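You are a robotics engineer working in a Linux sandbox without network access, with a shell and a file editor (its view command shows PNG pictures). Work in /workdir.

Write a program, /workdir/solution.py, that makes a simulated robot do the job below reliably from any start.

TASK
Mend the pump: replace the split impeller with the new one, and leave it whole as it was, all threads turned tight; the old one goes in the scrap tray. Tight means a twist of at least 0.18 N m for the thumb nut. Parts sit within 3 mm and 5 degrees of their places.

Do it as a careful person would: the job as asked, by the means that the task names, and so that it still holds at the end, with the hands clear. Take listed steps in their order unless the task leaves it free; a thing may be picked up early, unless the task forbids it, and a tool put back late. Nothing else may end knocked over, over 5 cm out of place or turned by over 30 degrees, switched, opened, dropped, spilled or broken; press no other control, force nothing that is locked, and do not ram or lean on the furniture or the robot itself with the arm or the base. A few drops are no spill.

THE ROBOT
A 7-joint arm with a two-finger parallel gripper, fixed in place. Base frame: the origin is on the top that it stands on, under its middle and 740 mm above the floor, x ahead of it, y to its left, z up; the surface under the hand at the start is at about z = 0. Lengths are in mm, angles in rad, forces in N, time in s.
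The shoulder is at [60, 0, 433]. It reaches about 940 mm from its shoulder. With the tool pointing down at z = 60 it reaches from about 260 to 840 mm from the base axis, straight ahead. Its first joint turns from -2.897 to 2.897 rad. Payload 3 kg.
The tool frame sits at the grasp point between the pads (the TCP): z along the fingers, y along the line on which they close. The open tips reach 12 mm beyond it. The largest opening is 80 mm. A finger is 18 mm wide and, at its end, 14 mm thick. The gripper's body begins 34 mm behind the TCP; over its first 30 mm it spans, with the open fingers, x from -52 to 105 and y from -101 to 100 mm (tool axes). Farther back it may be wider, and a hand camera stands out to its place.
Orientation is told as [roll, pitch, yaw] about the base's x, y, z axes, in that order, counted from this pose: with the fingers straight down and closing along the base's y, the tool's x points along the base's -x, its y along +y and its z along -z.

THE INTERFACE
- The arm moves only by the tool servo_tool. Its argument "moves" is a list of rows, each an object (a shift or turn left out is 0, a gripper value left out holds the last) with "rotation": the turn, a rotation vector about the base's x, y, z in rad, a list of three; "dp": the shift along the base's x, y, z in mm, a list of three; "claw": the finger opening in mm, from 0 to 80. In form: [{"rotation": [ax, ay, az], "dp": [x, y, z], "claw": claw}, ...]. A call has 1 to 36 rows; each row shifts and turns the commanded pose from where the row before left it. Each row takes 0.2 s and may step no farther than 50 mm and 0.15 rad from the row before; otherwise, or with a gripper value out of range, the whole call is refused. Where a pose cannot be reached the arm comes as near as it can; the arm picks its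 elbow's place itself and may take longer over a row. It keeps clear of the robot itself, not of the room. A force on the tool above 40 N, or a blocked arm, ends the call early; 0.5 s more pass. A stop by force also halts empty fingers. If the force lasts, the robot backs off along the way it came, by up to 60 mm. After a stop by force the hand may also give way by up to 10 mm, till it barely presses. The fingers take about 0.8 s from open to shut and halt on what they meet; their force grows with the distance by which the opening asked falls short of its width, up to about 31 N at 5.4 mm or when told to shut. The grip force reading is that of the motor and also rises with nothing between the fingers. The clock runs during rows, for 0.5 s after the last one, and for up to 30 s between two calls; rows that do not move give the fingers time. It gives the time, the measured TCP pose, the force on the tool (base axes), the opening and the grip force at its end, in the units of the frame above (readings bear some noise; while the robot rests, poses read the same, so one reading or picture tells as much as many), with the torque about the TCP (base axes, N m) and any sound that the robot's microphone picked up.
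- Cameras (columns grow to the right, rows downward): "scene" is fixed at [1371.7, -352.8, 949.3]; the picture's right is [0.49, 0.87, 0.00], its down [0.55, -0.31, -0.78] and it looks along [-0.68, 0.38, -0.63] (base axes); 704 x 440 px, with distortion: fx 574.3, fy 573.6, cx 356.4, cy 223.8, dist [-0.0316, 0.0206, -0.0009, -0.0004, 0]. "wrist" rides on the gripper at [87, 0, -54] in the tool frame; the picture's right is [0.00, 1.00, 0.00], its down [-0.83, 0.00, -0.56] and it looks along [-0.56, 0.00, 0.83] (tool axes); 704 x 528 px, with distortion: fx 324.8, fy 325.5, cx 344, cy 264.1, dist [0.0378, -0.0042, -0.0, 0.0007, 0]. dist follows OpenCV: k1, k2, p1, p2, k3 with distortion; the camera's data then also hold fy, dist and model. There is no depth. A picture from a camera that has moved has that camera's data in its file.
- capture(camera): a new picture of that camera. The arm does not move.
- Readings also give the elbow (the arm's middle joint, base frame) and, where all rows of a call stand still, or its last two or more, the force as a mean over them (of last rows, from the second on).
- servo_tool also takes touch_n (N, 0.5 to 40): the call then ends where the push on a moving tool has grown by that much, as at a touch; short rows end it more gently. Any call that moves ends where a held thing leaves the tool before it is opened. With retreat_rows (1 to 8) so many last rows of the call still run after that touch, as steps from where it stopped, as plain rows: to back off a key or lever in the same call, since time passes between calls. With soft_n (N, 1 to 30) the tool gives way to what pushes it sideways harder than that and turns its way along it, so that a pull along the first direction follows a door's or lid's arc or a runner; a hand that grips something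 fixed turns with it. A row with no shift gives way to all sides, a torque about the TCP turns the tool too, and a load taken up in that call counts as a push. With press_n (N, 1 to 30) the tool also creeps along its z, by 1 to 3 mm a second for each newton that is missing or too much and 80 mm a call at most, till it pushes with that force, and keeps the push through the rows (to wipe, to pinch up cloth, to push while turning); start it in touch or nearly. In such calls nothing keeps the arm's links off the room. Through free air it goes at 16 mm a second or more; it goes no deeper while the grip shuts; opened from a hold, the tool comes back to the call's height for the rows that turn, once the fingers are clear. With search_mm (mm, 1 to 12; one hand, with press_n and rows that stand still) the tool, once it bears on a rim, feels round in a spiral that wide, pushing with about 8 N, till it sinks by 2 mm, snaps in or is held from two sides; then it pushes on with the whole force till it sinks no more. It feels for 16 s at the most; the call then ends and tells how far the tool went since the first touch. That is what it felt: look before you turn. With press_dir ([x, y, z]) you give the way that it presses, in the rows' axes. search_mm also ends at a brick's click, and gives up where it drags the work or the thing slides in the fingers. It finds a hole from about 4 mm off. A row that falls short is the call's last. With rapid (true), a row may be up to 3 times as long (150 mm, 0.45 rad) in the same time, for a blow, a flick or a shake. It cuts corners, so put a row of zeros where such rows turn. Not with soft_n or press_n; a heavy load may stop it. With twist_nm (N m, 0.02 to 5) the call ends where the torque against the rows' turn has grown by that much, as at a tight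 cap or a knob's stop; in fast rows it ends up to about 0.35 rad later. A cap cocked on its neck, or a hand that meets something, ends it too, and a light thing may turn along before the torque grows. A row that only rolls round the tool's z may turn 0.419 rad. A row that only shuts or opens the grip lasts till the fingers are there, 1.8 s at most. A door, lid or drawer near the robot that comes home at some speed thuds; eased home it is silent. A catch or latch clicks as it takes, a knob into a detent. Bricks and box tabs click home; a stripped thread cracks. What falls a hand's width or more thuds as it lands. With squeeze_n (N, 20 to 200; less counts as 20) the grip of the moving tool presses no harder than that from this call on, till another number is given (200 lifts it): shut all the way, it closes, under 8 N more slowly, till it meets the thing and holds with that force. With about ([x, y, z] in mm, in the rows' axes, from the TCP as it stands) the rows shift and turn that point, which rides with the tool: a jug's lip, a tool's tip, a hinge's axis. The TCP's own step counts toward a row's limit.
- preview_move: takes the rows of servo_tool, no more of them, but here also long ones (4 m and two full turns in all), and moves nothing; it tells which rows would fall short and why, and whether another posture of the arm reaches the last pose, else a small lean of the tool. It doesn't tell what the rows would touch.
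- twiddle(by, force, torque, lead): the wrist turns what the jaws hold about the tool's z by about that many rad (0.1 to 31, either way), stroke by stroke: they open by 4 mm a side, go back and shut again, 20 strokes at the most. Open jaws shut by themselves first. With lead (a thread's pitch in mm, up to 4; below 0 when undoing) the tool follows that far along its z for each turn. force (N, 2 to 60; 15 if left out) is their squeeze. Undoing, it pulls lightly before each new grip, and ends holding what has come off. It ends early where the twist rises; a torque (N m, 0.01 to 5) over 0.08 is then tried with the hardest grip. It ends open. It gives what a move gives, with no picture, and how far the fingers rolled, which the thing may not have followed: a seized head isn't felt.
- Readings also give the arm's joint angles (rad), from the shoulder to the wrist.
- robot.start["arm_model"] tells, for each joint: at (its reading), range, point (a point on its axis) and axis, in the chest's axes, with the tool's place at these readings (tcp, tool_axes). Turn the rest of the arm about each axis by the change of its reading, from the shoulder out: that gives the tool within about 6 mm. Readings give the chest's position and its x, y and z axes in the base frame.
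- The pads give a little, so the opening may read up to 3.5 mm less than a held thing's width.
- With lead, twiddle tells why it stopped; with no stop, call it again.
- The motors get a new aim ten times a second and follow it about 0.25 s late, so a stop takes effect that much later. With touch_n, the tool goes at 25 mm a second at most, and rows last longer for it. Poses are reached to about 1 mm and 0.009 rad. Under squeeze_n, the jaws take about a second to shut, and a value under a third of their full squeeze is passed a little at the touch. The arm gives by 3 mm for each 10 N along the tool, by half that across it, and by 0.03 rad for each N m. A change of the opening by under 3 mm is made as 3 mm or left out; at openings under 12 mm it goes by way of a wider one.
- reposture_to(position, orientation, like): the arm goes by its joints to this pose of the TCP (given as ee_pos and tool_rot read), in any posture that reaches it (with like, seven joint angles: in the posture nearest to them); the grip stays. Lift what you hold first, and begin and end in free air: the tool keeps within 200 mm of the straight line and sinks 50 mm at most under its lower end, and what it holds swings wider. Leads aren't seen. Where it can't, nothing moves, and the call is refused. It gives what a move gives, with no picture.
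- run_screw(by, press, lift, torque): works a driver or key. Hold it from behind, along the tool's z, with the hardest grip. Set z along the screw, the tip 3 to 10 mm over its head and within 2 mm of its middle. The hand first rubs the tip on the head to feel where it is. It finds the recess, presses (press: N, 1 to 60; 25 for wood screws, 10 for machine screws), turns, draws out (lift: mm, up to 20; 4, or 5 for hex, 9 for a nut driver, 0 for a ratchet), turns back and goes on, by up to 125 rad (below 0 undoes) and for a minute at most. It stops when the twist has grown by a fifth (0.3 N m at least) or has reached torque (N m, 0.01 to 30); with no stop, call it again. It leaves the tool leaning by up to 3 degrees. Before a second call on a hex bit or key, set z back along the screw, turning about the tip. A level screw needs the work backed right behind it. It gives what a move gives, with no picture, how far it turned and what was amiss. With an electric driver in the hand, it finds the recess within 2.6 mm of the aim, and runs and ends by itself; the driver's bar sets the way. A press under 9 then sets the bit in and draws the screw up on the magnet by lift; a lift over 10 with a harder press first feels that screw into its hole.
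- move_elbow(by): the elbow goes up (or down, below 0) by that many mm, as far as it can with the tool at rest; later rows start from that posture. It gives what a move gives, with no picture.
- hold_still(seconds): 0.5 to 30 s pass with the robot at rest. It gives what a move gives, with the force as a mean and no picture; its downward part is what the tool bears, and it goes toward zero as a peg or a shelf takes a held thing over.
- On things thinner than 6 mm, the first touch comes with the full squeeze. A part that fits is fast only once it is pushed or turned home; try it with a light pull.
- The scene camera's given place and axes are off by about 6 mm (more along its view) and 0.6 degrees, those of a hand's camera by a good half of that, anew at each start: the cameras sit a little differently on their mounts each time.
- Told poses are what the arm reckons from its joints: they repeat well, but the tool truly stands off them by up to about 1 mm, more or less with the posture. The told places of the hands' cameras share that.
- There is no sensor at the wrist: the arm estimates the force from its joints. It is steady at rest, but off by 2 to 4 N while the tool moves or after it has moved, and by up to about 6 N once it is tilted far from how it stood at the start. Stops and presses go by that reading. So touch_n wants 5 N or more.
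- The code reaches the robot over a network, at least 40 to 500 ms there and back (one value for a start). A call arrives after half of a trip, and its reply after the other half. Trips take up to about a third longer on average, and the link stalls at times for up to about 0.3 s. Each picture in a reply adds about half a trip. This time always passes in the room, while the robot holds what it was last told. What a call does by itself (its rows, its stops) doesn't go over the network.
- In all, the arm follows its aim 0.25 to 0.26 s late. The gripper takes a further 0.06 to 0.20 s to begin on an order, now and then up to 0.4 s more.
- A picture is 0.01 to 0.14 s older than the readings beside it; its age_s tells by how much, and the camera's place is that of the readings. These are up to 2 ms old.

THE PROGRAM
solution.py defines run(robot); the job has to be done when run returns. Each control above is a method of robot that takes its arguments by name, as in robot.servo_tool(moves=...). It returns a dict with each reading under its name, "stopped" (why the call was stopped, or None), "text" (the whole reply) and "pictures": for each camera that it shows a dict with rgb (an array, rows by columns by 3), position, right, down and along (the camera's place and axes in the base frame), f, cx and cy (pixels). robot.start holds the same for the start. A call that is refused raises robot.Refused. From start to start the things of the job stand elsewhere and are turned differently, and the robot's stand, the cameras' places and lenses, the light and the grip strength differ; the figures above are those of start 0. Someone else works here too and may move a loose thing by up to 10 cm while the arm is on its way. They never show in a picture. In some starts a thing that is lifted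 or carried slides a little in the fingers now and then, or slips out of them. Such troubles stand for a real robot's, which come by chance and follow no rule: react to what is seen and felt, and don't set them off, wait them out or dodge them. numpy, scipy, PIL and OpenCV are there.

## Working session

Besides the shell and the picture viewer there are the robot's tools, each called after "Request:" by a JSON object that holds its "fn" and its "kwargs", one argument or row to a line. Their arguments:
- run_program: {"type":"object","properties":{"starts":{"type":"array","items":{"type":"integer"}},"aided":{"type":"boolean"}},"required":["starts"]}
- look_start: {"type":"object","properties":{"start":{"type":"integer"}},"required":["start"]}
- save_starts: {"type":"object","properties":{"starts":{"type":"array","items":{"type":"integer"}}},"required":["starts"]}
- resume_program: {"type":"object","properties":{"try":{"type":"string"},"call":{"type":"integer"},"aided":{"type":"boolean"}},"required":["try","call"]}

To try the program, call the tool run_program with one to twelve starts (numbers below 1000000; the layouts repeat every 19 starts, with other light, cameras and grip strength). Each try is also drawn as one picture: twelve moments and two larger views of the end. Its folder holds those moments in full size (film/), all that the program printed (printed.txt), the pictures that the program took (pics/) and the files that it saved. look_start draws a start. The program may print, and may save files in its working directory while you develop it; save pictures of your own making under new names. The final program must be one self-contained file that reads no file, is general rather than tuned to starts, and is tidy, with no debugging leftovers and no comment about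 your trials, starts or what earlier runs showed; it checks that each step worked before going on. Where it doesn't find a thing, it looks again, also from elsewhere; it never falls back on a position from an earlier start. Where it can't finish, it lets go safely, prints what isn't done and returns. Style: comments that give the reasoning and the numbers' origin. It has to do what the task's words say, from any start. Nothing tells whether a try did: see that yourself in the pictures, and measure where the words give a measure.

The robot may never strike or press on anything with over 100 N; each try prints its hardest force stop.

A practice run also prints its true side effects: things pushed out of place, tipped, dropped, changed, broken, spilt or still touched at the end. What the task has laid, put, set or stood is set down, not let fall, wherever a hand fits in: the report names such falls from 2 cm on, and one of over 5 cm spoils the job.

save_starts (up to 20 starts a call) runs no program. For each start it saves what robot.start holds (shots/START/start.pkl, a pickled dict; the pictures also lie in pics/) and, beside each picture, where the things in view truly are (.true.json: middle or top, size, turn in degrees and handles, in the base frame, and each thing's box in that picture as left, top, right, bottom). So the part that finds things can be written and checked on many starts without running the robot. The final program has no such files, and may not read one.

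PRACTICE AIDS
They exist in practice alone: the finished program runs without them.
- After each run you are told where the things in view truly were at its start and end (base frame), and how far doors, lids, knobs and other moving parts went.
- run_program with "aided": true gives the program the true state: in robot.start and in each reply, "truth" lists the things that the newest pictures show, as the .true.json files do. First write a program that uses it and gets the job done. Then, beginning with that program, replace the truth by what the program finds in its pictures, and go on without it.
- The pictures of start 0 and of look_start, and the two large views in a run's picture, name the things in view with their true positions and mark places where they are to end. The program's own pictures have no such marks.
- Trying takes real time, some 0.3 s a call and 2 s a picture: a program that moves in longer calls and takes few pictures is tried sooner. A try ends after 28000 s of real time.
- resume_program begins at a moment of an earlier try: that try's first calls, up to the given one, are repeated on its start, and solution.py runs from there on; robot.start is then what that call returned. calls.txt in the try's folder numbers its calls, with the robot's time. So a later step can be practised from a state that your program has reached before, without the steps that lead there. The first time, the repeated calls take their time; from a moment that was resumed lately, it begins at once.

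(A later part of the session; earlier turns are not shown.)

```bash
cd /workdir && cat src/60_job.py src/90_dev.py; cat src/00*.py; cat build.sh
```

```text
# --------------------------------------------------------------------------
# The job
# --------------------------------------------------------------------------

HOVER = 45.0  # from so high above its grip, the hand sees a whole part ahead of the fingers


class Job(Bench):

    def room_at(self, tool, opening, points):
        """The room for the hand to go down to this pose; far below zero if the arm can't reach it."""
        if not within_reach(tool):
            return -100.0
        return min(clearance(raised(tool, up), opening, points) for up in (0, HOVER / 2))

    def choose_grasp(self, part, goals):
        """The grasp with most room, both where the part lies and at one of the poses it is to go to.
        The hand is pitched only where it has to be."""
        points, twist = self.obstacles(part), stance(self.arm.tool)[3]
        options = []
        for pitch in (0, 0.25, -0.25, 0.5, -0.5):
            for way in part.ways:
                grasp = part.grasp(way, pitch)
                room = min(self.room_at(part.pose @ grasp, part.opening, points), 12)
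                if room > 0 and goals:
                    there = (self.room_at(goal @ grasp, part.opening, points) for goal in goals)
                    room = min(room, next((value for value in there if value > 0), 0.01) + 6)
                options.append((room - 20 * abs(pitch) - abs(stance(part.pose @ grasp)[3] - twist), room, grasp))
            if max(option[1] for option in options) > 1:
                break
        _, room, grasp = max(options, key=lambda option: (option[1] > 0, option[0]))
        if room <= 0:
            raise Trouble(f'there is no room to take the {part.name}')
        return grasp

    def reach(self, part, choose):
        """Bring the open fingers round the part. It is looked at from above and again between the
        fingers, because someone may have moved it meanwhile."""
        arm = self.arm
        for _ in range(5):
            before, grasp = part.pose, choose()
            arm.grip(part.opening)
            self.travel(raised(part.pose @ grasp, HOVER))
            if not self.sight(part, self.look()):
                raise Trouble(f'the {part.name} is not where it was')
            if gap(before, part.pose) > 6:
                continue
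            arm.trim(raised(part.pose @ grasp, HOVER - 15))
            before = part.pose
            if arm.feel(part.pose @ grasp, stride=4) < 2 and self.sight(part, self.look()) and gap(before, part.pose) < 4:
                arm.trim(part.pose @ grasp)
                return
            arm.follow([raised(arm.tool, HOVER)])
        raise Trouble(f'the fingers did not get round the {part.name}')

    def holds(self, part):
        """The pads give, so the opening reads up to 3.5 mm less than the part is wide."""
        return -4 < self.arm.opening - part.width < 2

    def take(self, part, goals):
        self.reach(part, lambda: self.choose_grasp(part, goals))
        self.arm.grip(0)
        if not self.holds(part):
            raise Trouble(f'the fingers missed the {part.name}')
        self.lift(part)

    def lift(self, part):
        arm = self.arm
        self.held, self.in_hand = part, inverse(arm.tool) @ part.pose
        short = arm.feel(raised(arm.tool, part.entry + 6 if part.on_pump else 10), stride=4, touch=16)
        part.on_pump = False
        if short > 4 or not self.holds(part):
            raise Trouble(f'the {part.name} did not come up')

    def choose_goal(self, part, goals):
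        """Of the poses at which the held part may end, the one that leaves the hand most room."""
        points, twist = self.obstacles(), stance(self.arm.tool)[3]
        tools = [goal @ inverse(self.in_hand) for goal in goals]
        rooms = [min(self.room_at(tool, part.opening, points), 12) for tool in tools]
        best = max(range(len(goals)), key=lambda k: (rooms[k] > 0, rooms[k] - abs(stance(tools[k])[3] - twist)))
        return goals[best] if rooms[best] > 0 else None

    def free_spots(self):
        """Places to set a part aside, best first: near the pump, well clear of all else, and in easy reach."""
        taken = ~self.bare
        for thing in self.placed():
            cells = np.rint((apply(thing.pose, thing.skin)[:, 1::-1] - PLAN[0, 0, :2]) / CELL).astype(int)
            taken[tuple(cells.clip(0, len(PLAN) - 1).T)] = True
        room = ndimage.distance_transform_edt(~taken) * CELL
        inside = ndimage.distance_transform_edt(self.top) * CELL
        radius = np.linalg.norm(PLAN[..., :2] - SHOULDER[:2], axis=2)
        cost = (np.linalg.norm(PLAN - self.pump[:3, 3], axis=2) + 6 * np.maximum(85 - room, 0)
                + 2 * np.maximum(150 - inside, 0) + 2 * np.maximum(radius - 620, 0))
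        if self.leaflet is not None:
            cost += 2 * np.maximum(150 - LEAFLET.at(self.leaflet).distance(PLAN), 0)
        cost[(room < 60) | (radius < 330) | (radius > 720)] = np.inf
        for _ in range(6):
            cell = np.unravel_index(cost.argmin(), cost.shape)
            if np.isfinite(cost[cell]):
                yield PLAN[cell]
            cost[np.linalg.norm(PLAN - PLAN[cell], axis=2) < 40] = np.inf

    def carry(self, part, goal, above):
        self.travel(raised(goal, above) @ inverse(self.in_hand))
        if not self.holds(part):
            raise Trouble(f'the {part.name} slipped')
        view = self.look()
        self.sight_held(view)
        return view

    def let_go(self, part):
        """Open, rise, and look at what was put down."""
        arm = self.arm
        part.pose, self.held = arm.tool @ self.in_hand, None
        arm.grip(part.opening)
        arm.follow([raised(arm.tool, HOVER)])
        return self.look()

    def set_down(self, part, goal):
        """Lower the held part till it stands, pressing by 1 mm so that it can't drop when let go."""
        arm, tool = self.arm, goal @ inverse(self.in_hand)
        arm.follow([raised(tool, 14)])
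        arm.feel(raised(tool, -1))
        if not self.holds(part):
            raise Trouble(f'the {part.name} slipped')
        if not self.sight(part, self.let_go(part)):
            raise Trouble(f'the {part.name} is not where it was put')

    def park(self, part):
        for spot in self.free_spots():
            goal = self.choose_goal(part, [upright(*spot, yaw) for yaw in np.arange(0, 360, 20) * DEG])
            if goal is not None:
                self.carry(part, goal, 50)
                return self.set_down(part, goal)
        raise Trouble(f'there is no free place for the {part.name}')

    def scrap(self, part):
        for _ in range(4):
            before = self.tray.pose
            goal = self.choose_goal(part, [upright(*before[:2, 3], TRAY_FLOOR, yaw) for yaw in np.arange(0, 360, 20) * DEG])
            if goal is None:
                raise Trouble('there is no room to reach into the tray')
            if not self.sight(self.tray, self.carry(part, goal, 60)):
                raise Trouble('the tray is not where it was')
            if gap(before, self.tray.pose) < 8:
                return self.set_down(part, goal)
        raise Trouble('the tray keeps moving')

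    def seats(self, part):
        return [part.seat @ upright(yaw=turn) for turn in part.turns]

    def offer(self, part, seat):
        """Line the held part up just over its studs or shaft. Part and pump are seen in one picture,
        so what is wrong with the camera's place drops out."""
        arm = self.arm
        view = self.carry(part, self.pump @ seat, part.entry + 7)
        for _ in range(4):
            self.refit_pump(view)
            goal = raised(self.pump @ seat, part.entry + 4) @ inverse(self.in_hand)
            far = gap(goal, arm.tool) > 1.5 or np.linalg.norm(turn_of(goal @ inverse(arm.tool))) > 0.025
            arm.trim(goal)
            if not far:
                break
            view = self.look()
            self.sight_held(view)

    def seat(self, part):
        arm = self.arm
        goal = self.choose_goal(part, [self.pump @ seat for seat in self.seats(part)])
        if goal is None:
            raise Trouble(f'there is no room to fit the {part.name}')
        seat = inverse(self.pump) @ goal
        for _ in range(3):
            self.offer(part, seat)
            if arm.feel(raised(self.pump @ seat, -1.5) @ inverse(self.in_hand), touch=14) < 3.5:
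                break
            arm.feel(raised(self.pump @ seat, part.entry + 7) @ inverse(self.in_hand), stride=4, touch=16)
        else:
            raise Trouble(f'the {part.name} does not go home')
        view = self.let_go(part)
        self.refit_pump(view)
        T = self.match(part, view, [self.pump @ seat], (1, 1, 2, 0.03, 0.03, 0.05))
        if T is None:
            raise Trouble(f'the {part.name} is not on its seat')
        part.pose, part.on_pump = self.pump @ seat, True

    # ---- threads

    def hand_at_nut(self, nut, lift, twist):
        """The tool on the nut's stud, with the nut `lift` above its seat."""
        radius, direction, height = stance(self.pump @ nut.seat @ FINGERS_DOWN)[:3]
        return tool_at(radius, direction, height + lift + nut.grip, twist)

    def swing(self, nut):
        """The two twists between which the hand swings at this nut: half a turn, or less if room is short."""
        points, twists = self.obstacles(nut), TWIST_MIDDLE + np.arange(-11, 12) * 0.2
        rooms = np.array([min(clearance(self.hand_at_nut(nut, 0, twist), nut.opening, points), 10) for twist in twists])
        for steps in (16, 12, 8, 5):
            k = max(range(len(twists) - steps),
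                    key=lambda k: rooms[k:k + steps + 1].min() - 0.1 * abs(twists[k] + 0.1 * steps - TWIST_MIDDLE))
            if rooms[k:k + steps + 1].min() > -1:
                return twists[k], twists[k + steps]
        raise Trouble('there is no room to turn the thumb nut')

    def stroke(self, nut, lift, start, end, **options):
        """Open, swing to `start`, take hold and turn to `end`, following the thread. Returns the angle
        turned and whether the stroke was stopped."""
        arm = self.arm
        back = start - stance(arm.tool)[3]
        if abs(back) > 0.1 and arm.roll(back, first=[{'claw': nut.opening}]):
            raise Trouble('the hand met something at the thumb nut')
        first = rows_along([arm.tool, self.hand_at_nut(nut, lift, start)]) + [{'claw': 0}]
        stopped = arm.roll(end - start, (end - start) * PITCH / (2 * np.pi), first, **options)
        if not self.holds(nut):
            raise Trouble('the fingers missed the thumb nut')
        return stance(arm.tool)[3] - start, bool(stopped)

    def unscrew(self, nut):
        """Turn the nut off its stud and lift it. A light pull shows whether it is free."""
        arm = self.arm
        start, end = self.swing(nut)
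        self.reach(nut, lambda: inverse(nut.pose) @ self.hand_at_nut(nut, 0, start))
        lift = 0.0
        while lift < 3 * THREAD_TURNS * PITCH:
            turned, stopped = self.stroke(nut, min(lift, THREAD_TURNS * PITCH), start, end)
            if stopped:
                raise Trouble('the thumb nut does not turn')
            lift += turned * PITCH / (2 * np.pi)
            nut.pose = raised(self.pump @ nut.seat, min(lift, THREAD_TURNS * PITCH))
            if lift > (THREAD_TURNS + 0.2) * PITCH:
                in_hand = inverse(arm.tool) @ nut.pose
                if arm.feel(raised(arm.tool, 6), stride=2) < 2:
                    self.held, self.in_hand, nut.on_pump = nut, in_hand, False
                    arm.feel(raised(arm.tool, 8), stride=4, touch=16)
                    return
        raise Trouble('the thumb nut does not come off')

    def screw_on(self, nut):
        arm = self.arm
        end, start = self.swing(nut)
        seat = inverse(self.pump) @ self.hand_at_nut(nut, 0, start) @ self.in_hand
        seat = nut.seat @ upright(yaw=yaw_of(inverse(nut.seat) @ seat))
        self.offer(nut, seat)
        lift = THREAD_TURNS * PITCH
        arm.feel(raised(self.pump @ seat, lift - 2) @ inverse(self.in_hand), stride=2)
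        arm.roll(end - stance(arm.tool)[3], press_n=7)
        nut.pose, nut.on_pump, self.held = arm.tool @ self.in_hand, True, None
        for _ in range(30):
            turned, stopped = self.stroke(nut, max(lift, 0), start, end, twist_nm=0.3)
            lift += turned * PITCH / (2 * np.pi)
            if lift < -1.5 or stopped and lift < 1:
                break
        for _ in range(2):
            self.stroke(nut, 0, start, start - 1.2, step=0.08, twist_nm=0.3)
        nut.pose = self.pump @ nut.seat
        arm.grip(nut.opening)
        arm.follow([raised(arm.tool, HOVER)])
        view = self.look()
        self.refit_pump(view)
        self.match(nut, view, [nut.pose], (0.3, 0.3, 3, 0.01, 0.01, 0.01))

    def mend(self):
        self.survey()
        for nut in self.nuts:
            self.unscrew(nut)
            self.park(nut)
        for part in (self.cover, self.chamber):
            self.take(part, [])
            self.park(part)
        self.take(self.old, [upright(*self.tray.pose[:2, 3], TRAY_FLOOR, yaw) for yaw in np.arange(0, 360, 30) * DEG])
        self.scrap(self.old)
        for part in (self.new, self.chamber, self.cover):
            self.take(part, [self.pump @ seat for seat in self.seats(part)])
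            self.seat(part)
        for nut in self.nuts:
            self.take(nut, [])
            self.screw_on(nut)
        self.arm.follow([raised(self.arm.tool, 100)])


def run(robot):
    job = Job(robot)
    try:
        job.mend()
    except Trouble as trouble:
        print('Not done:', trouble)


# ======================= DEVELOPMENT LOGGING ONLY =======================
import pickle, time, traceback, functools
_L = open('log.txt', 'w'); _S = dict(depth=0, n=0, truth=[], job=None, calls=0, time=0)
np.set_printoptions(precision=2, suppress=True, linewidth=250)
def _log(*a): print('  ' * _S['depth'] + ' '.join(str(x) for x in a), file=_L, flush=True)
def _p(T): return 'None' if T is None else f"{T[:3,3].round(1)} yaw {yaw_of(T)/DEG:.1f} tilt {tilt_of(T)/DEG:.1f}"
def _short(a):
    if isinstance(a, Thing): return a.name
    if isinstance(a, np.ndarray) and a.shape == (4, 4): return _p(a)
    if isinstance(a, (float, np.floating)): return f'{a:.2f}'
    if isinstance(a, (list, tuple)): return '(' + ','.join(_short(x) for x in a[:3]) + ')' if len(a) < 4 else f'[{len(a)}]'
    if isinstance(a, (int, str, bool, np.bool_, type(None))): return str(a)
    return '.'
def _trace(cls, name, quiet=False):
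    f = getattr(cls, name)
    @functools.wraps(f)
    def g(self, *a, **k):
        if not quiet: _log(f'{name}({", ".join(_short(x) for x in a)}) call {_S["calls"]} t {_S["time"]}')
        _S['depth'] += 1
        try: r = f(self, *a, **k)
        except Trouble as e:
            if not getattr(e, 'told', 0): _log('!! TROUBLE', e); e.told = 1
            raise
        finally: _S['depth'] -= 1
        if quiet: _log(f'{name}({", ".join(_short(x) for x in a[:1])}) ->', _short(r))
        return r
    setattr(cls, name, g)
for _n, _f in list(vars(Job).items()) + list(vars(Bench).items()):
    if callable(_f) and _n not in ('__init__', 'placed', 'known', 'obstacles', 'look', 'room_at', 'holds', 'hand_at_nut', 'seats', 'free_spots', 'stroke', 'match', 'refit_pump', 'sight_held', 'travel', 'look_round', 'choose_goal', 'choose_grasp', 'swing', 'sight', 'calibrate', 'spot', 'lift_of') and not _n.startswith('is_'):
        _trace(Job, _n)
for _n in ('stroke', 'match', 'choose_goal', 'choose_grasp', 'swing', 'calibrate', 'spot'): _trace(Job, _n, True)
_fit, _find = fit, find
def fit(shape, guess, spread, views, *a, **k):
    r = _fit(shape, guess, spread, views, *a, **k)
    if not _S.get('finding'): _log(f'~fit {r[1]:.2f} moved {(r[0]-guess)[:3,3].round(1)} {(turn_of(r[0]@inverse(guess))/DEG).round(1)}')
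    return r
def find(*a, **k):
    _S['finding'] = 1; r = _find(*a, **k); _S['finding'] = 0; _log(f'~find {r[0]:.2f}', _p(r[1])); return r
_look = Bench.look
def _look2(self):
    v = _look(self); _S['n'] += 1
    pic = dict(_S['pic']); ok, png = cv2.imencode('.png', pic.pop('rgb'))
    pickle.dump(dict(pic=pic, png=png, tool=self.arm.tool, w=self.arm.opening, mount=self.mount, wood=self.wood, truth=_S['truth'], pump=self.pump, leaflet=self.leaflet,
                     things=[(t.name, t.pose, t.on_pump) for t in self.things], held=self.things.index(self.held) if self.held else None, in_hand=self.in_hand), open(f'v{_S["n"]:03d}.pkl', 'wb'))
    tcp = self.arm.tool[:3, 3]
    near = sorted([t for t in _S['truth'] or [] if 'centre' in t], key=lambda t: np.linalg.norm(np.array(t['centre']) - tcp))[:1]
    _log(f'LOOK {_S["n"]} (call {_S["calls"]})', *[f"T: {t['name']} {t['centre'][:2]} z {t.get('foot_top_z')} yaw {t['yaw']} tilt {t.get('tilt')}" for t in near])
    return v
Bench.look = _look2
_held = Bench.sight_held
def _held2(self, view):
    a = self.in_hand; r = _held(self, view); b = self.in_hand
    _log('IN HAND', b[:3, 3].round(1), 'change', (b - a)[:3, 3].round(1), (turn_of(b @ inverse(a)) / DEG).round(1)); return r
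Bench.sight_held = _held2
class _Robot:
    def __init__(self, robot): self.r, self.start, self.Refused = robot, robot.start, robot.Refused
    def __getattr__(self, name):
        def f(**k):
            o = getattr(self.r, name)(**k); _S['calls'] += 1
            if name == 'capture': _S['pic'] = o['pictures'][k['camera']]; _S['truth'] = o.get('truth'); return o
            if 'ee_pos' not in o: return o
            _S['time'] = o['time']; rows = k.get('moves', [])
            d = sum((np.array(r.get('dp', (0, 0, 0)), float) for r in rows), np.zeros(3))
            extra = [l for l in o['text'].split('\n') if l.startswith(('out of reach', 'heard', 'stopped')) or ':' not in l or 'search' in l or 'felt' in l]
            _log(f'>{_S["calls"]}', name if name != 'servo_tool' else '', len(rows), d.round(1), {a: b for a, b in k.items() if a != 'moves'} or '', '->', o['ee_pos'], o['tool_rot'], 'w', o['grip_width'], 'F', o['contact_force'], 'Mz', o['moment'][2],
                 'q3', o['joint angles'][2], 'q7', o['joint angles'][6], *['## ' + e[:150] for e in extra])
            return o
        return f
_run = run
def run(robot):
    t = time.process_time()
    try: _run(_Robot(robot))
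    except Exception: _log(traceback.format_exc()); print(traceback.format_exc()[-600:])
    _log('cpu', time.process_time() - t)
#!/bin/sh
cd /workdir
if [ "$1" = final ]; then cat src/[1-8]*.py > solution.py; else cat src/*.py > solution.py; fi
python3 -m py_compile solution.py && wc -l solution.py; rm -rf __pycache__; datecat: 'src/00*.py': No such file or directory
```

```bash
cd /workdir && cut -c1-220 runs/017_start0/log.txt | tail -90; ls runs/017_start0 | head -50
```

```text
      LOOK 21 (call 128) T: split impeller [550.0, 145.0] z [73.0, 95.0] yaw 0.0 tilt 0
      ~fit 0.87 moved [-0.3 -0.6  0.2] [-0.  -0.   0.1]
      >129  3 [ -0.    0.  -14.4]  -> [549.9, 144.7, 121.9] [-0.002, 0.0, 0.777] w 68.6 F [1.6, -1.6, -0.8] Mz -0.01 q3 -0.195 q7 -0.705
      >130  3 [-0.3 -0.5 -0.1]  -> [549.3, 143.9, 121.8] [-0.002, 0.0, 0.777] w 68.6 F [0.7, -1.3, -0.3] Mz 0.04 q3 -0.195 q7 -0.707
      >131  8 [  0.3   0.3 -30. ] {'touch_n': 12} -> [549.4, 144.0, 92.1] [0.009, -0.005, 0.777] w 68.6 F [-0.7, -0.6, 0.7] Mz 0.13 q3 -0.14 q7 -0.742
      LOOK 22 (call 132) T: split impeller [550.0, 145.0] z [73.0, 95.0] yaw 0.0 tilt 0
      ~fit 0.81 moved [-0.1 -0.1  0.2] [ 0. -0. -0.]
      >133  3 [ 0.1  0.1 -0.1]  -> [549.3, 144.0, 92.2] [0.0, -0.009, 0.768] w 68.6 F [-0.8, -0.6, 0.3] Mz 0.04 q3 -0.147 q7 -0.73
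    >134  1 [0. 0. 0.]  -> [549.8, 144.1, 92.2] [-0.002, -0.002, 0.766] w 49.9 F [0.2, -0.8, 1.0] Mz 0.02 q3 -0.155 q7 -0.721
    lift(pump chamber) call 134 t 280.0
      >135  13 [ 0.   0.  50.5] {'touch_n': 16} -> [549.0, 144.3, 143.2] [-0.002, -0.002, 0.768] w 49.9 F [-0.2, -0.3, -0.6] Mz -0.14 q3 -0.216 q7 -0.675
  park(pump chamber) call 135 t 283.2
    choose_goal(pump chamber) -> [460. -40.   0.] yaw -20.0 tilt 0.0
    carry(pump chamber, [460. -40.   0.] yaw -20.0 tilt 0.0, 50) call 135 t 283.2
      >136  14 [ -88.7 -184.4  -71. ]  -> [460.7, -40.1, 71.8] [0.0, -0.002, 0.431] w 49.9 F [-0.1, -1.5, 0.1] Mz 0.07 q3 -0.03 q7 -1.002
      LOOK 23 (call 137) T: pump chamber [468.0, -42.0] z [49.0, 76.0] yaw -19.0 tilt 0
        ~fit 0.79 moved [ 0.9  0.4 -0.2] [ 0.2 -0.3 -0.2]
      match(pump chamber) -> [461.3 -39.5  49.4] yaw -20.0 tilt 0.5
      IN HAND [-0.8  0.2 22.4] change [-1.  -0.   0.2] [-0.  -0.3  0.2]
    set_down(pump chamber, [460. -40.   0.] yaw -20.0 tilt 0.0) call 137 t 286.9
      >138  3 [ -1.2  -0.3 -35.4]  -> [459.1, -40.4, 36.4] [-0.005, 0.005, 0.431] w 49.9 F [-1.0, -1.3, -0.4] Mz 0.12 q3 0.033 q7 -1.016
      >139  7 [  0.4  -0.  -15. ] {'touch_n': 12} -> [460.3, -40.3, 22.2] [-0.005, 0.005, 0.431] w 49.9 F [0.7, 0.2, 0.5] Mz -0.02 q3 0.052 q7 -1.018
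      let_go(pump chamber) call 139 t 290.3
        >140  1 [0. 0. 0.]  -> [460.4, -40.2, 21.0] [-0.005, 0.005, 0.431] w 69.1 F [0.3, -0.1, 0.8] Mz 0.07 q3 0.054 q7 -1.018
        >141  4 [ 0.  0. 45.]  -> [460.0, -40.1, 66.4] [-0.005, 0.005, 0.431] w 69.1 F [-0.2, 1.1, 0.9] Mz 0.08 q3 -0.03 q7 -0.986
        LOOK 24 (call 142) T: pump chamber [468.0, -42.0] z [0.0, 26.0] yaw -19.0 tilt 0
        ~fit 0.88 moved [ 0.3 -0.3  0.2] [ 0.2 -0.1  0. ]
      match(pump chamber) -> [461.2 -40.1   0. ] yaw -20.0 tilt 0.3
  take(split impeller, [12]) call 142 t 292.7
    reach(split impeller, .) call 142 t 292.7
      choose_grasp(split impeller) -> [ 0.   0.  26.2] yaw -120.0 tilt 180.0
      >143  1 [0. 0. 0.]  -> [460.2, -40.2, 66.3] [0.002, 0.01, 0.431] w 31.0 F [0.6, 0.7, 0.4] Mz 0.0 q3 -0.037 q7 -0.984
      >144  13 [ 89.3 184.3  77.9]  -> [549.2, 144.0, 144.4] [-0.002, -0.003, 1.037] w 31.0 F [-1.3, -0.5, 1.0] Mz -0.15 q3 -0.188 q7 -0.923
      LOOK 25 (call 145) T: split impeller [550.0, 145.0] z [73.0, 95.0] yaw 0.0 tilt 0
      ~fit 0.81 moved [ 0.1  0.5 -0. ] [-0.   0.   0.1]
      >146  3 [  0.4   0.5 -15.2]  -> [549.5, 143.9, 129.5] [-0.002, -0.003, 1.037] w 31.0 F [-0.8, 0.0, -0.1] Mz 0.12 q3 -0.169 q7 -0.934
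      >147  3 [ 0.1  0.6 -0.3]  -> [549.6, 144.7, 129.4] [-0.002, -0.003, 1.037] w 31.0 F [-0.5, -0.6, -0.8] Mz 0.0 q3 -0.169 q7 -0.932
      >148  8 [  0.   -0.2 -30.2] {'touch_n': 12} -> [550.3, 144.6, 98.8] [-0.002, -0.003, 1.037] w 31.0 F [0.1, -0.1, 0.1] Mz -0.08 q3 -0.15 q7 -0.972
      LOOK 26 (call 149) T: split impeller [550.0, 145.0] z [73.0, 95.0] yaw 0.0 tilt 0
      ~fit 0.80 moved [ 0.  -0.1  0.1] [-0.  -0.  -0.1]
      >150  3 [-0.7 -0.1  0.5]  -> [549.2, 145.2, 99.6] [-0.002, -0.003, 1.037] w 31.0 F [-0.5, -0.6, -0.7] Mz 0.0 q3 -0.15 q7 -0.97
      >151  3 [ 0.4 -0.7 -0.3]  -> [549.7, 143.6, 99.4] [-0.002, -0.003, 1.037] w 31.0 F [-0.8, -1.1, -0.8] Mz -0.09 q3 -0.15 q7 -0.972
      >152  3 [-0.1  0.9 -0.1]  -> [549.9, 144.9, 98.8] [0.005, -0.002, 1.044] w 31.0 F [-0.2, -1.8, 0.0] Mz 0.06 q3 -0.145 q7 -0.977
    >153  1 [0. 0. 0.]  -> [550.0, 144.9, 98.9] [0.005, -0.002, 1.044] w 13.2 F [0.1, -2.0, 0.6] Mz 0.03 q3 -0.145 q7 -0.977
    lift(split impeller) call 153 t 307.4
      >154  5 [ 0.   0.  19.4] {'touch_n': 16} -> [549.9, 145.0, 118.2] [0.005, -0.002, 1.044] w 13.2 F [-0.2, -0.7, 0.1] Mz 0.01 q3 -0.166 q7 -0.962
  scrap(split impeller) call 154 t 309.0
    choose_goal(split impeller) -> [694.6 192.7   4. ] yaw 0.0 tilt 0.0
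    carry(split impeller, [694.6 192.7   4. ] yaw 0.0 tilt 0.0, 60) call 154 t 309.0
      >155  12 [145.1  48.1 -28.4]  -> [694.6, 193.1, 89.9] [0.005, 0.0, 1.053] w 13.2 F [-0.5, 0.3, -0.8] Mz 0.05 q3 -0.168 q7 -0.904
      LOOK 27 (call 156) T: split impeller [694.0, 193.0] z [64.0, 86.0] yaw 0.0 tilt 1
        ~fit 0.81 moved [ 0.6  1.3 -1.4] [-1.8  0.4 -0.1]
      match(split impeller) -> [694.8 194.   62.7] yaw -0.2 tilt 1.8
      IN HAND [-0.8  0.1 27.2] change [-1.4  0.2  1.4] [0.5 1.7 0.1]
      ~fit 0.90 moved [-1.1  0.8  0.4] [-0.5 -1.  -0.3]
    match(scrap tray) -> [693.5 193.5  -0.5] yaw 111.9 tilt 0.6
    set_down(split impeller, [694.6 192.7   4. ] yaw 0.0 tilt 0.0) call 156 t 312.4
      >157  4 [ -0.3  -2.1 -44.8]  -> [694.3, 190.8, 45.2] [0.012, -0.026, 1.054] w 13.2 F [0.5, -0.8, -0.9] Mz 0.06 q3 -0.124 q7 -0.937
      >158  7 [ -0.    0.2 -15.1] {'touch_n': 12} -> [694.9, 191.2, 30.2] [0.014, -0.033, 1.054] w 13.2 F [-0.5, -0.4, 1.1] Mz 0.18 q3 -0.112 q7 -0.942
      let_go(split impeller) call 158 t 316.0
        >159  1 [0. 0. 0.]  -> [694.6, 190.9, 29.6] [0.012, -0.033, 1.054] w 31.2 F [-1.3, -0.5, 1.8] Mz 0.1 q3 -0.113 q7 -0.942
        >160  4 [ 0.  0. 45.]  -> [694.7, 190.6, 74.6] [0.012, -0.033, 1.054] w 31.2 F [-0.4, -1.1, -0.4] Mz 0.09 q3 -0.141 q7 -0.949
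        LOOK 28 (call 161) T: split impeller [697.0, 191.0] z [4.0, 26.0] yaw 0.0 tilt 0
        ~fit 0.90 moved [ 1.3 -2.5  0.2] [ 0.1  0.  -0.1]
      match(split impeller) -> [696.6 190.5   3.3] yaw -0.2 tilt 0.2
  take(new impeller, [6]) call 161 t 318.7
    reach(new impeller, .) call 161 t 318.7
      choose_grasp(new impeller) -> [ 0.   0.  26.2] yaw 180.0 tilt 180.0
      >162  1 [0. 0. 0.]  -> [694.7, 190.7, 74.5] [0.014, -0.033, 1.054] w 31.2 F [-0.3, -1.1, -0.4] Mz 0.08 q3 -0.141 q7 -0.949
      >163  18 [-274.2 -132.6   -4. ]  -> [420.1, 58.0, 70.7] [0.008, 0.002, 0.906] w 31.2 F [0.0, 0.7, 0.2] Mz -0.04 q3 0.065 q7 -1.091
      LOOK 29 (call 164) T: new impeller [421.0, 57.0] z [0.0, 22.0] yaw 112.0 tilt 0
        ~fit 0.87 moved [ 0.6 -1.6  0.2] [ 0.1 -0.3 -0.1]
      match(new impeller) -> [421.1  56.5  -0.4] yaw 51.8 tilt 0.1
      >165  3 [  1.   -1.5 -14.9]  -> [421.5, 56.7, 55.9] [0.0, 0.0, 0.906] w 31.2 F [-0.8, -1.4, 0.3] Mz 0.11 q3 0.082 q7 -1.093
      >166  3 [-0.4 -0.2 -0.1]  -> [421.4, 56.6, 55.9] [0.0, 0.0, 0.906] w 31.2 F [-0.8, -1.4, 0.4] Mz 0.11 q3 0.082 q7 -1.093
      >167  8 [ -0.3  -0.1 -30.1] {'touch_n': 12} -> [421.2, 56.7, 25.6] [0.0, 0.002, 0.906] w 31.2 F [1.0, -1.3, 0.0] Mz 0.23 q3 0.106 q7 -1.091
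      LOOK 30 (call 168) T: new impeller [421.0, 57.0] z [0.0, 22.0] yaw 112.0 tilt 0
        ~fit 0.75 moved [-0.2 -0.1  0. ] [ 0.3 -0.   0.2]
      match(new impeller) -> [420.9  56.4  -0.4] yaw 52.0 tilt 0.3
      >169  3 [-0.4 -0.4  0.2]  -> [420.9, 56.1, 25.7] [-0.009, -0.009, 0.906] w 31.2 F [0.8, -0.4, -0.9] Mz 0.03 q3 0.119 q7 -1.093
    >170  1 [0. 0. 0.]  -> [421.0, 56.1, 25.7] [-0.009, -0.009, 0.906] w 13.2 F [1.0, -0.6, -0.7] Mz 0.02 q3 0.119 q7 -1.093
    lift(new impeller) call 170 t 332.1
      >171  3 [ 0.  0. 10.] {'touch_n': 16} -> [420.6, 56.0, 35.6] [-0.007, -0.009, 0.906] w 13.2 F [-1.3, -0.6, -0.8] Mz 0.02 q3 0.113 q7 -1.089
  seat(new impeller) call 171 t 333.3
    choose_goal(new impeller) -> [549.6 144.5  73.1] yaw 59.4 tilt 0.1
    offer(new impeller, [ 0. -0. 73.] yaw 60.0 tilt 0.0) call 171 t 333.3
      carry(new impeller, [549.6 144.5  73.1] yaw 59.4 tilt 0.1, 20.40) call 171 t 333.3
        >172  14 [129.2  88.3  84. ]  -> [444.5, 69.0, 159.7] [-0.005, -0.007, 0.923] w 0.0 F [-0.7, -0.8, 0.0] Mz 0.14 q3 -0.276 q7 -0.958 ## stopped in row 6: the held thing left the tool; the commanded pose is now the
        !! TROUBLE the arm did not get where it was sent (stopped in row 6: the held thing left the tool; the commanded pose is now the measured one)
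cpu 16.095501445
calls.txt
film
film.png
log.txt
pics
printed.txt
solution.py
v001.pkl
v002.pkl
v003.pkl
v004.pkl
v005.pkl
v006.pkl
v007.pkl
v008.pkl
v009.pkl
v010.pkl
v011.pkl
v012.pkl
v013.pkl
v014.pkl
v015.pkl
v016.pkl
v017.pkl
v018.pkl
v019.pkl
v020.pkl
v021.pkl
v022.pkl
v023.pkl
v024.pkl
v025.pkl
v026.pkl
v027.pkl
v028.pkl
v029.pkl
v030.pkl
```

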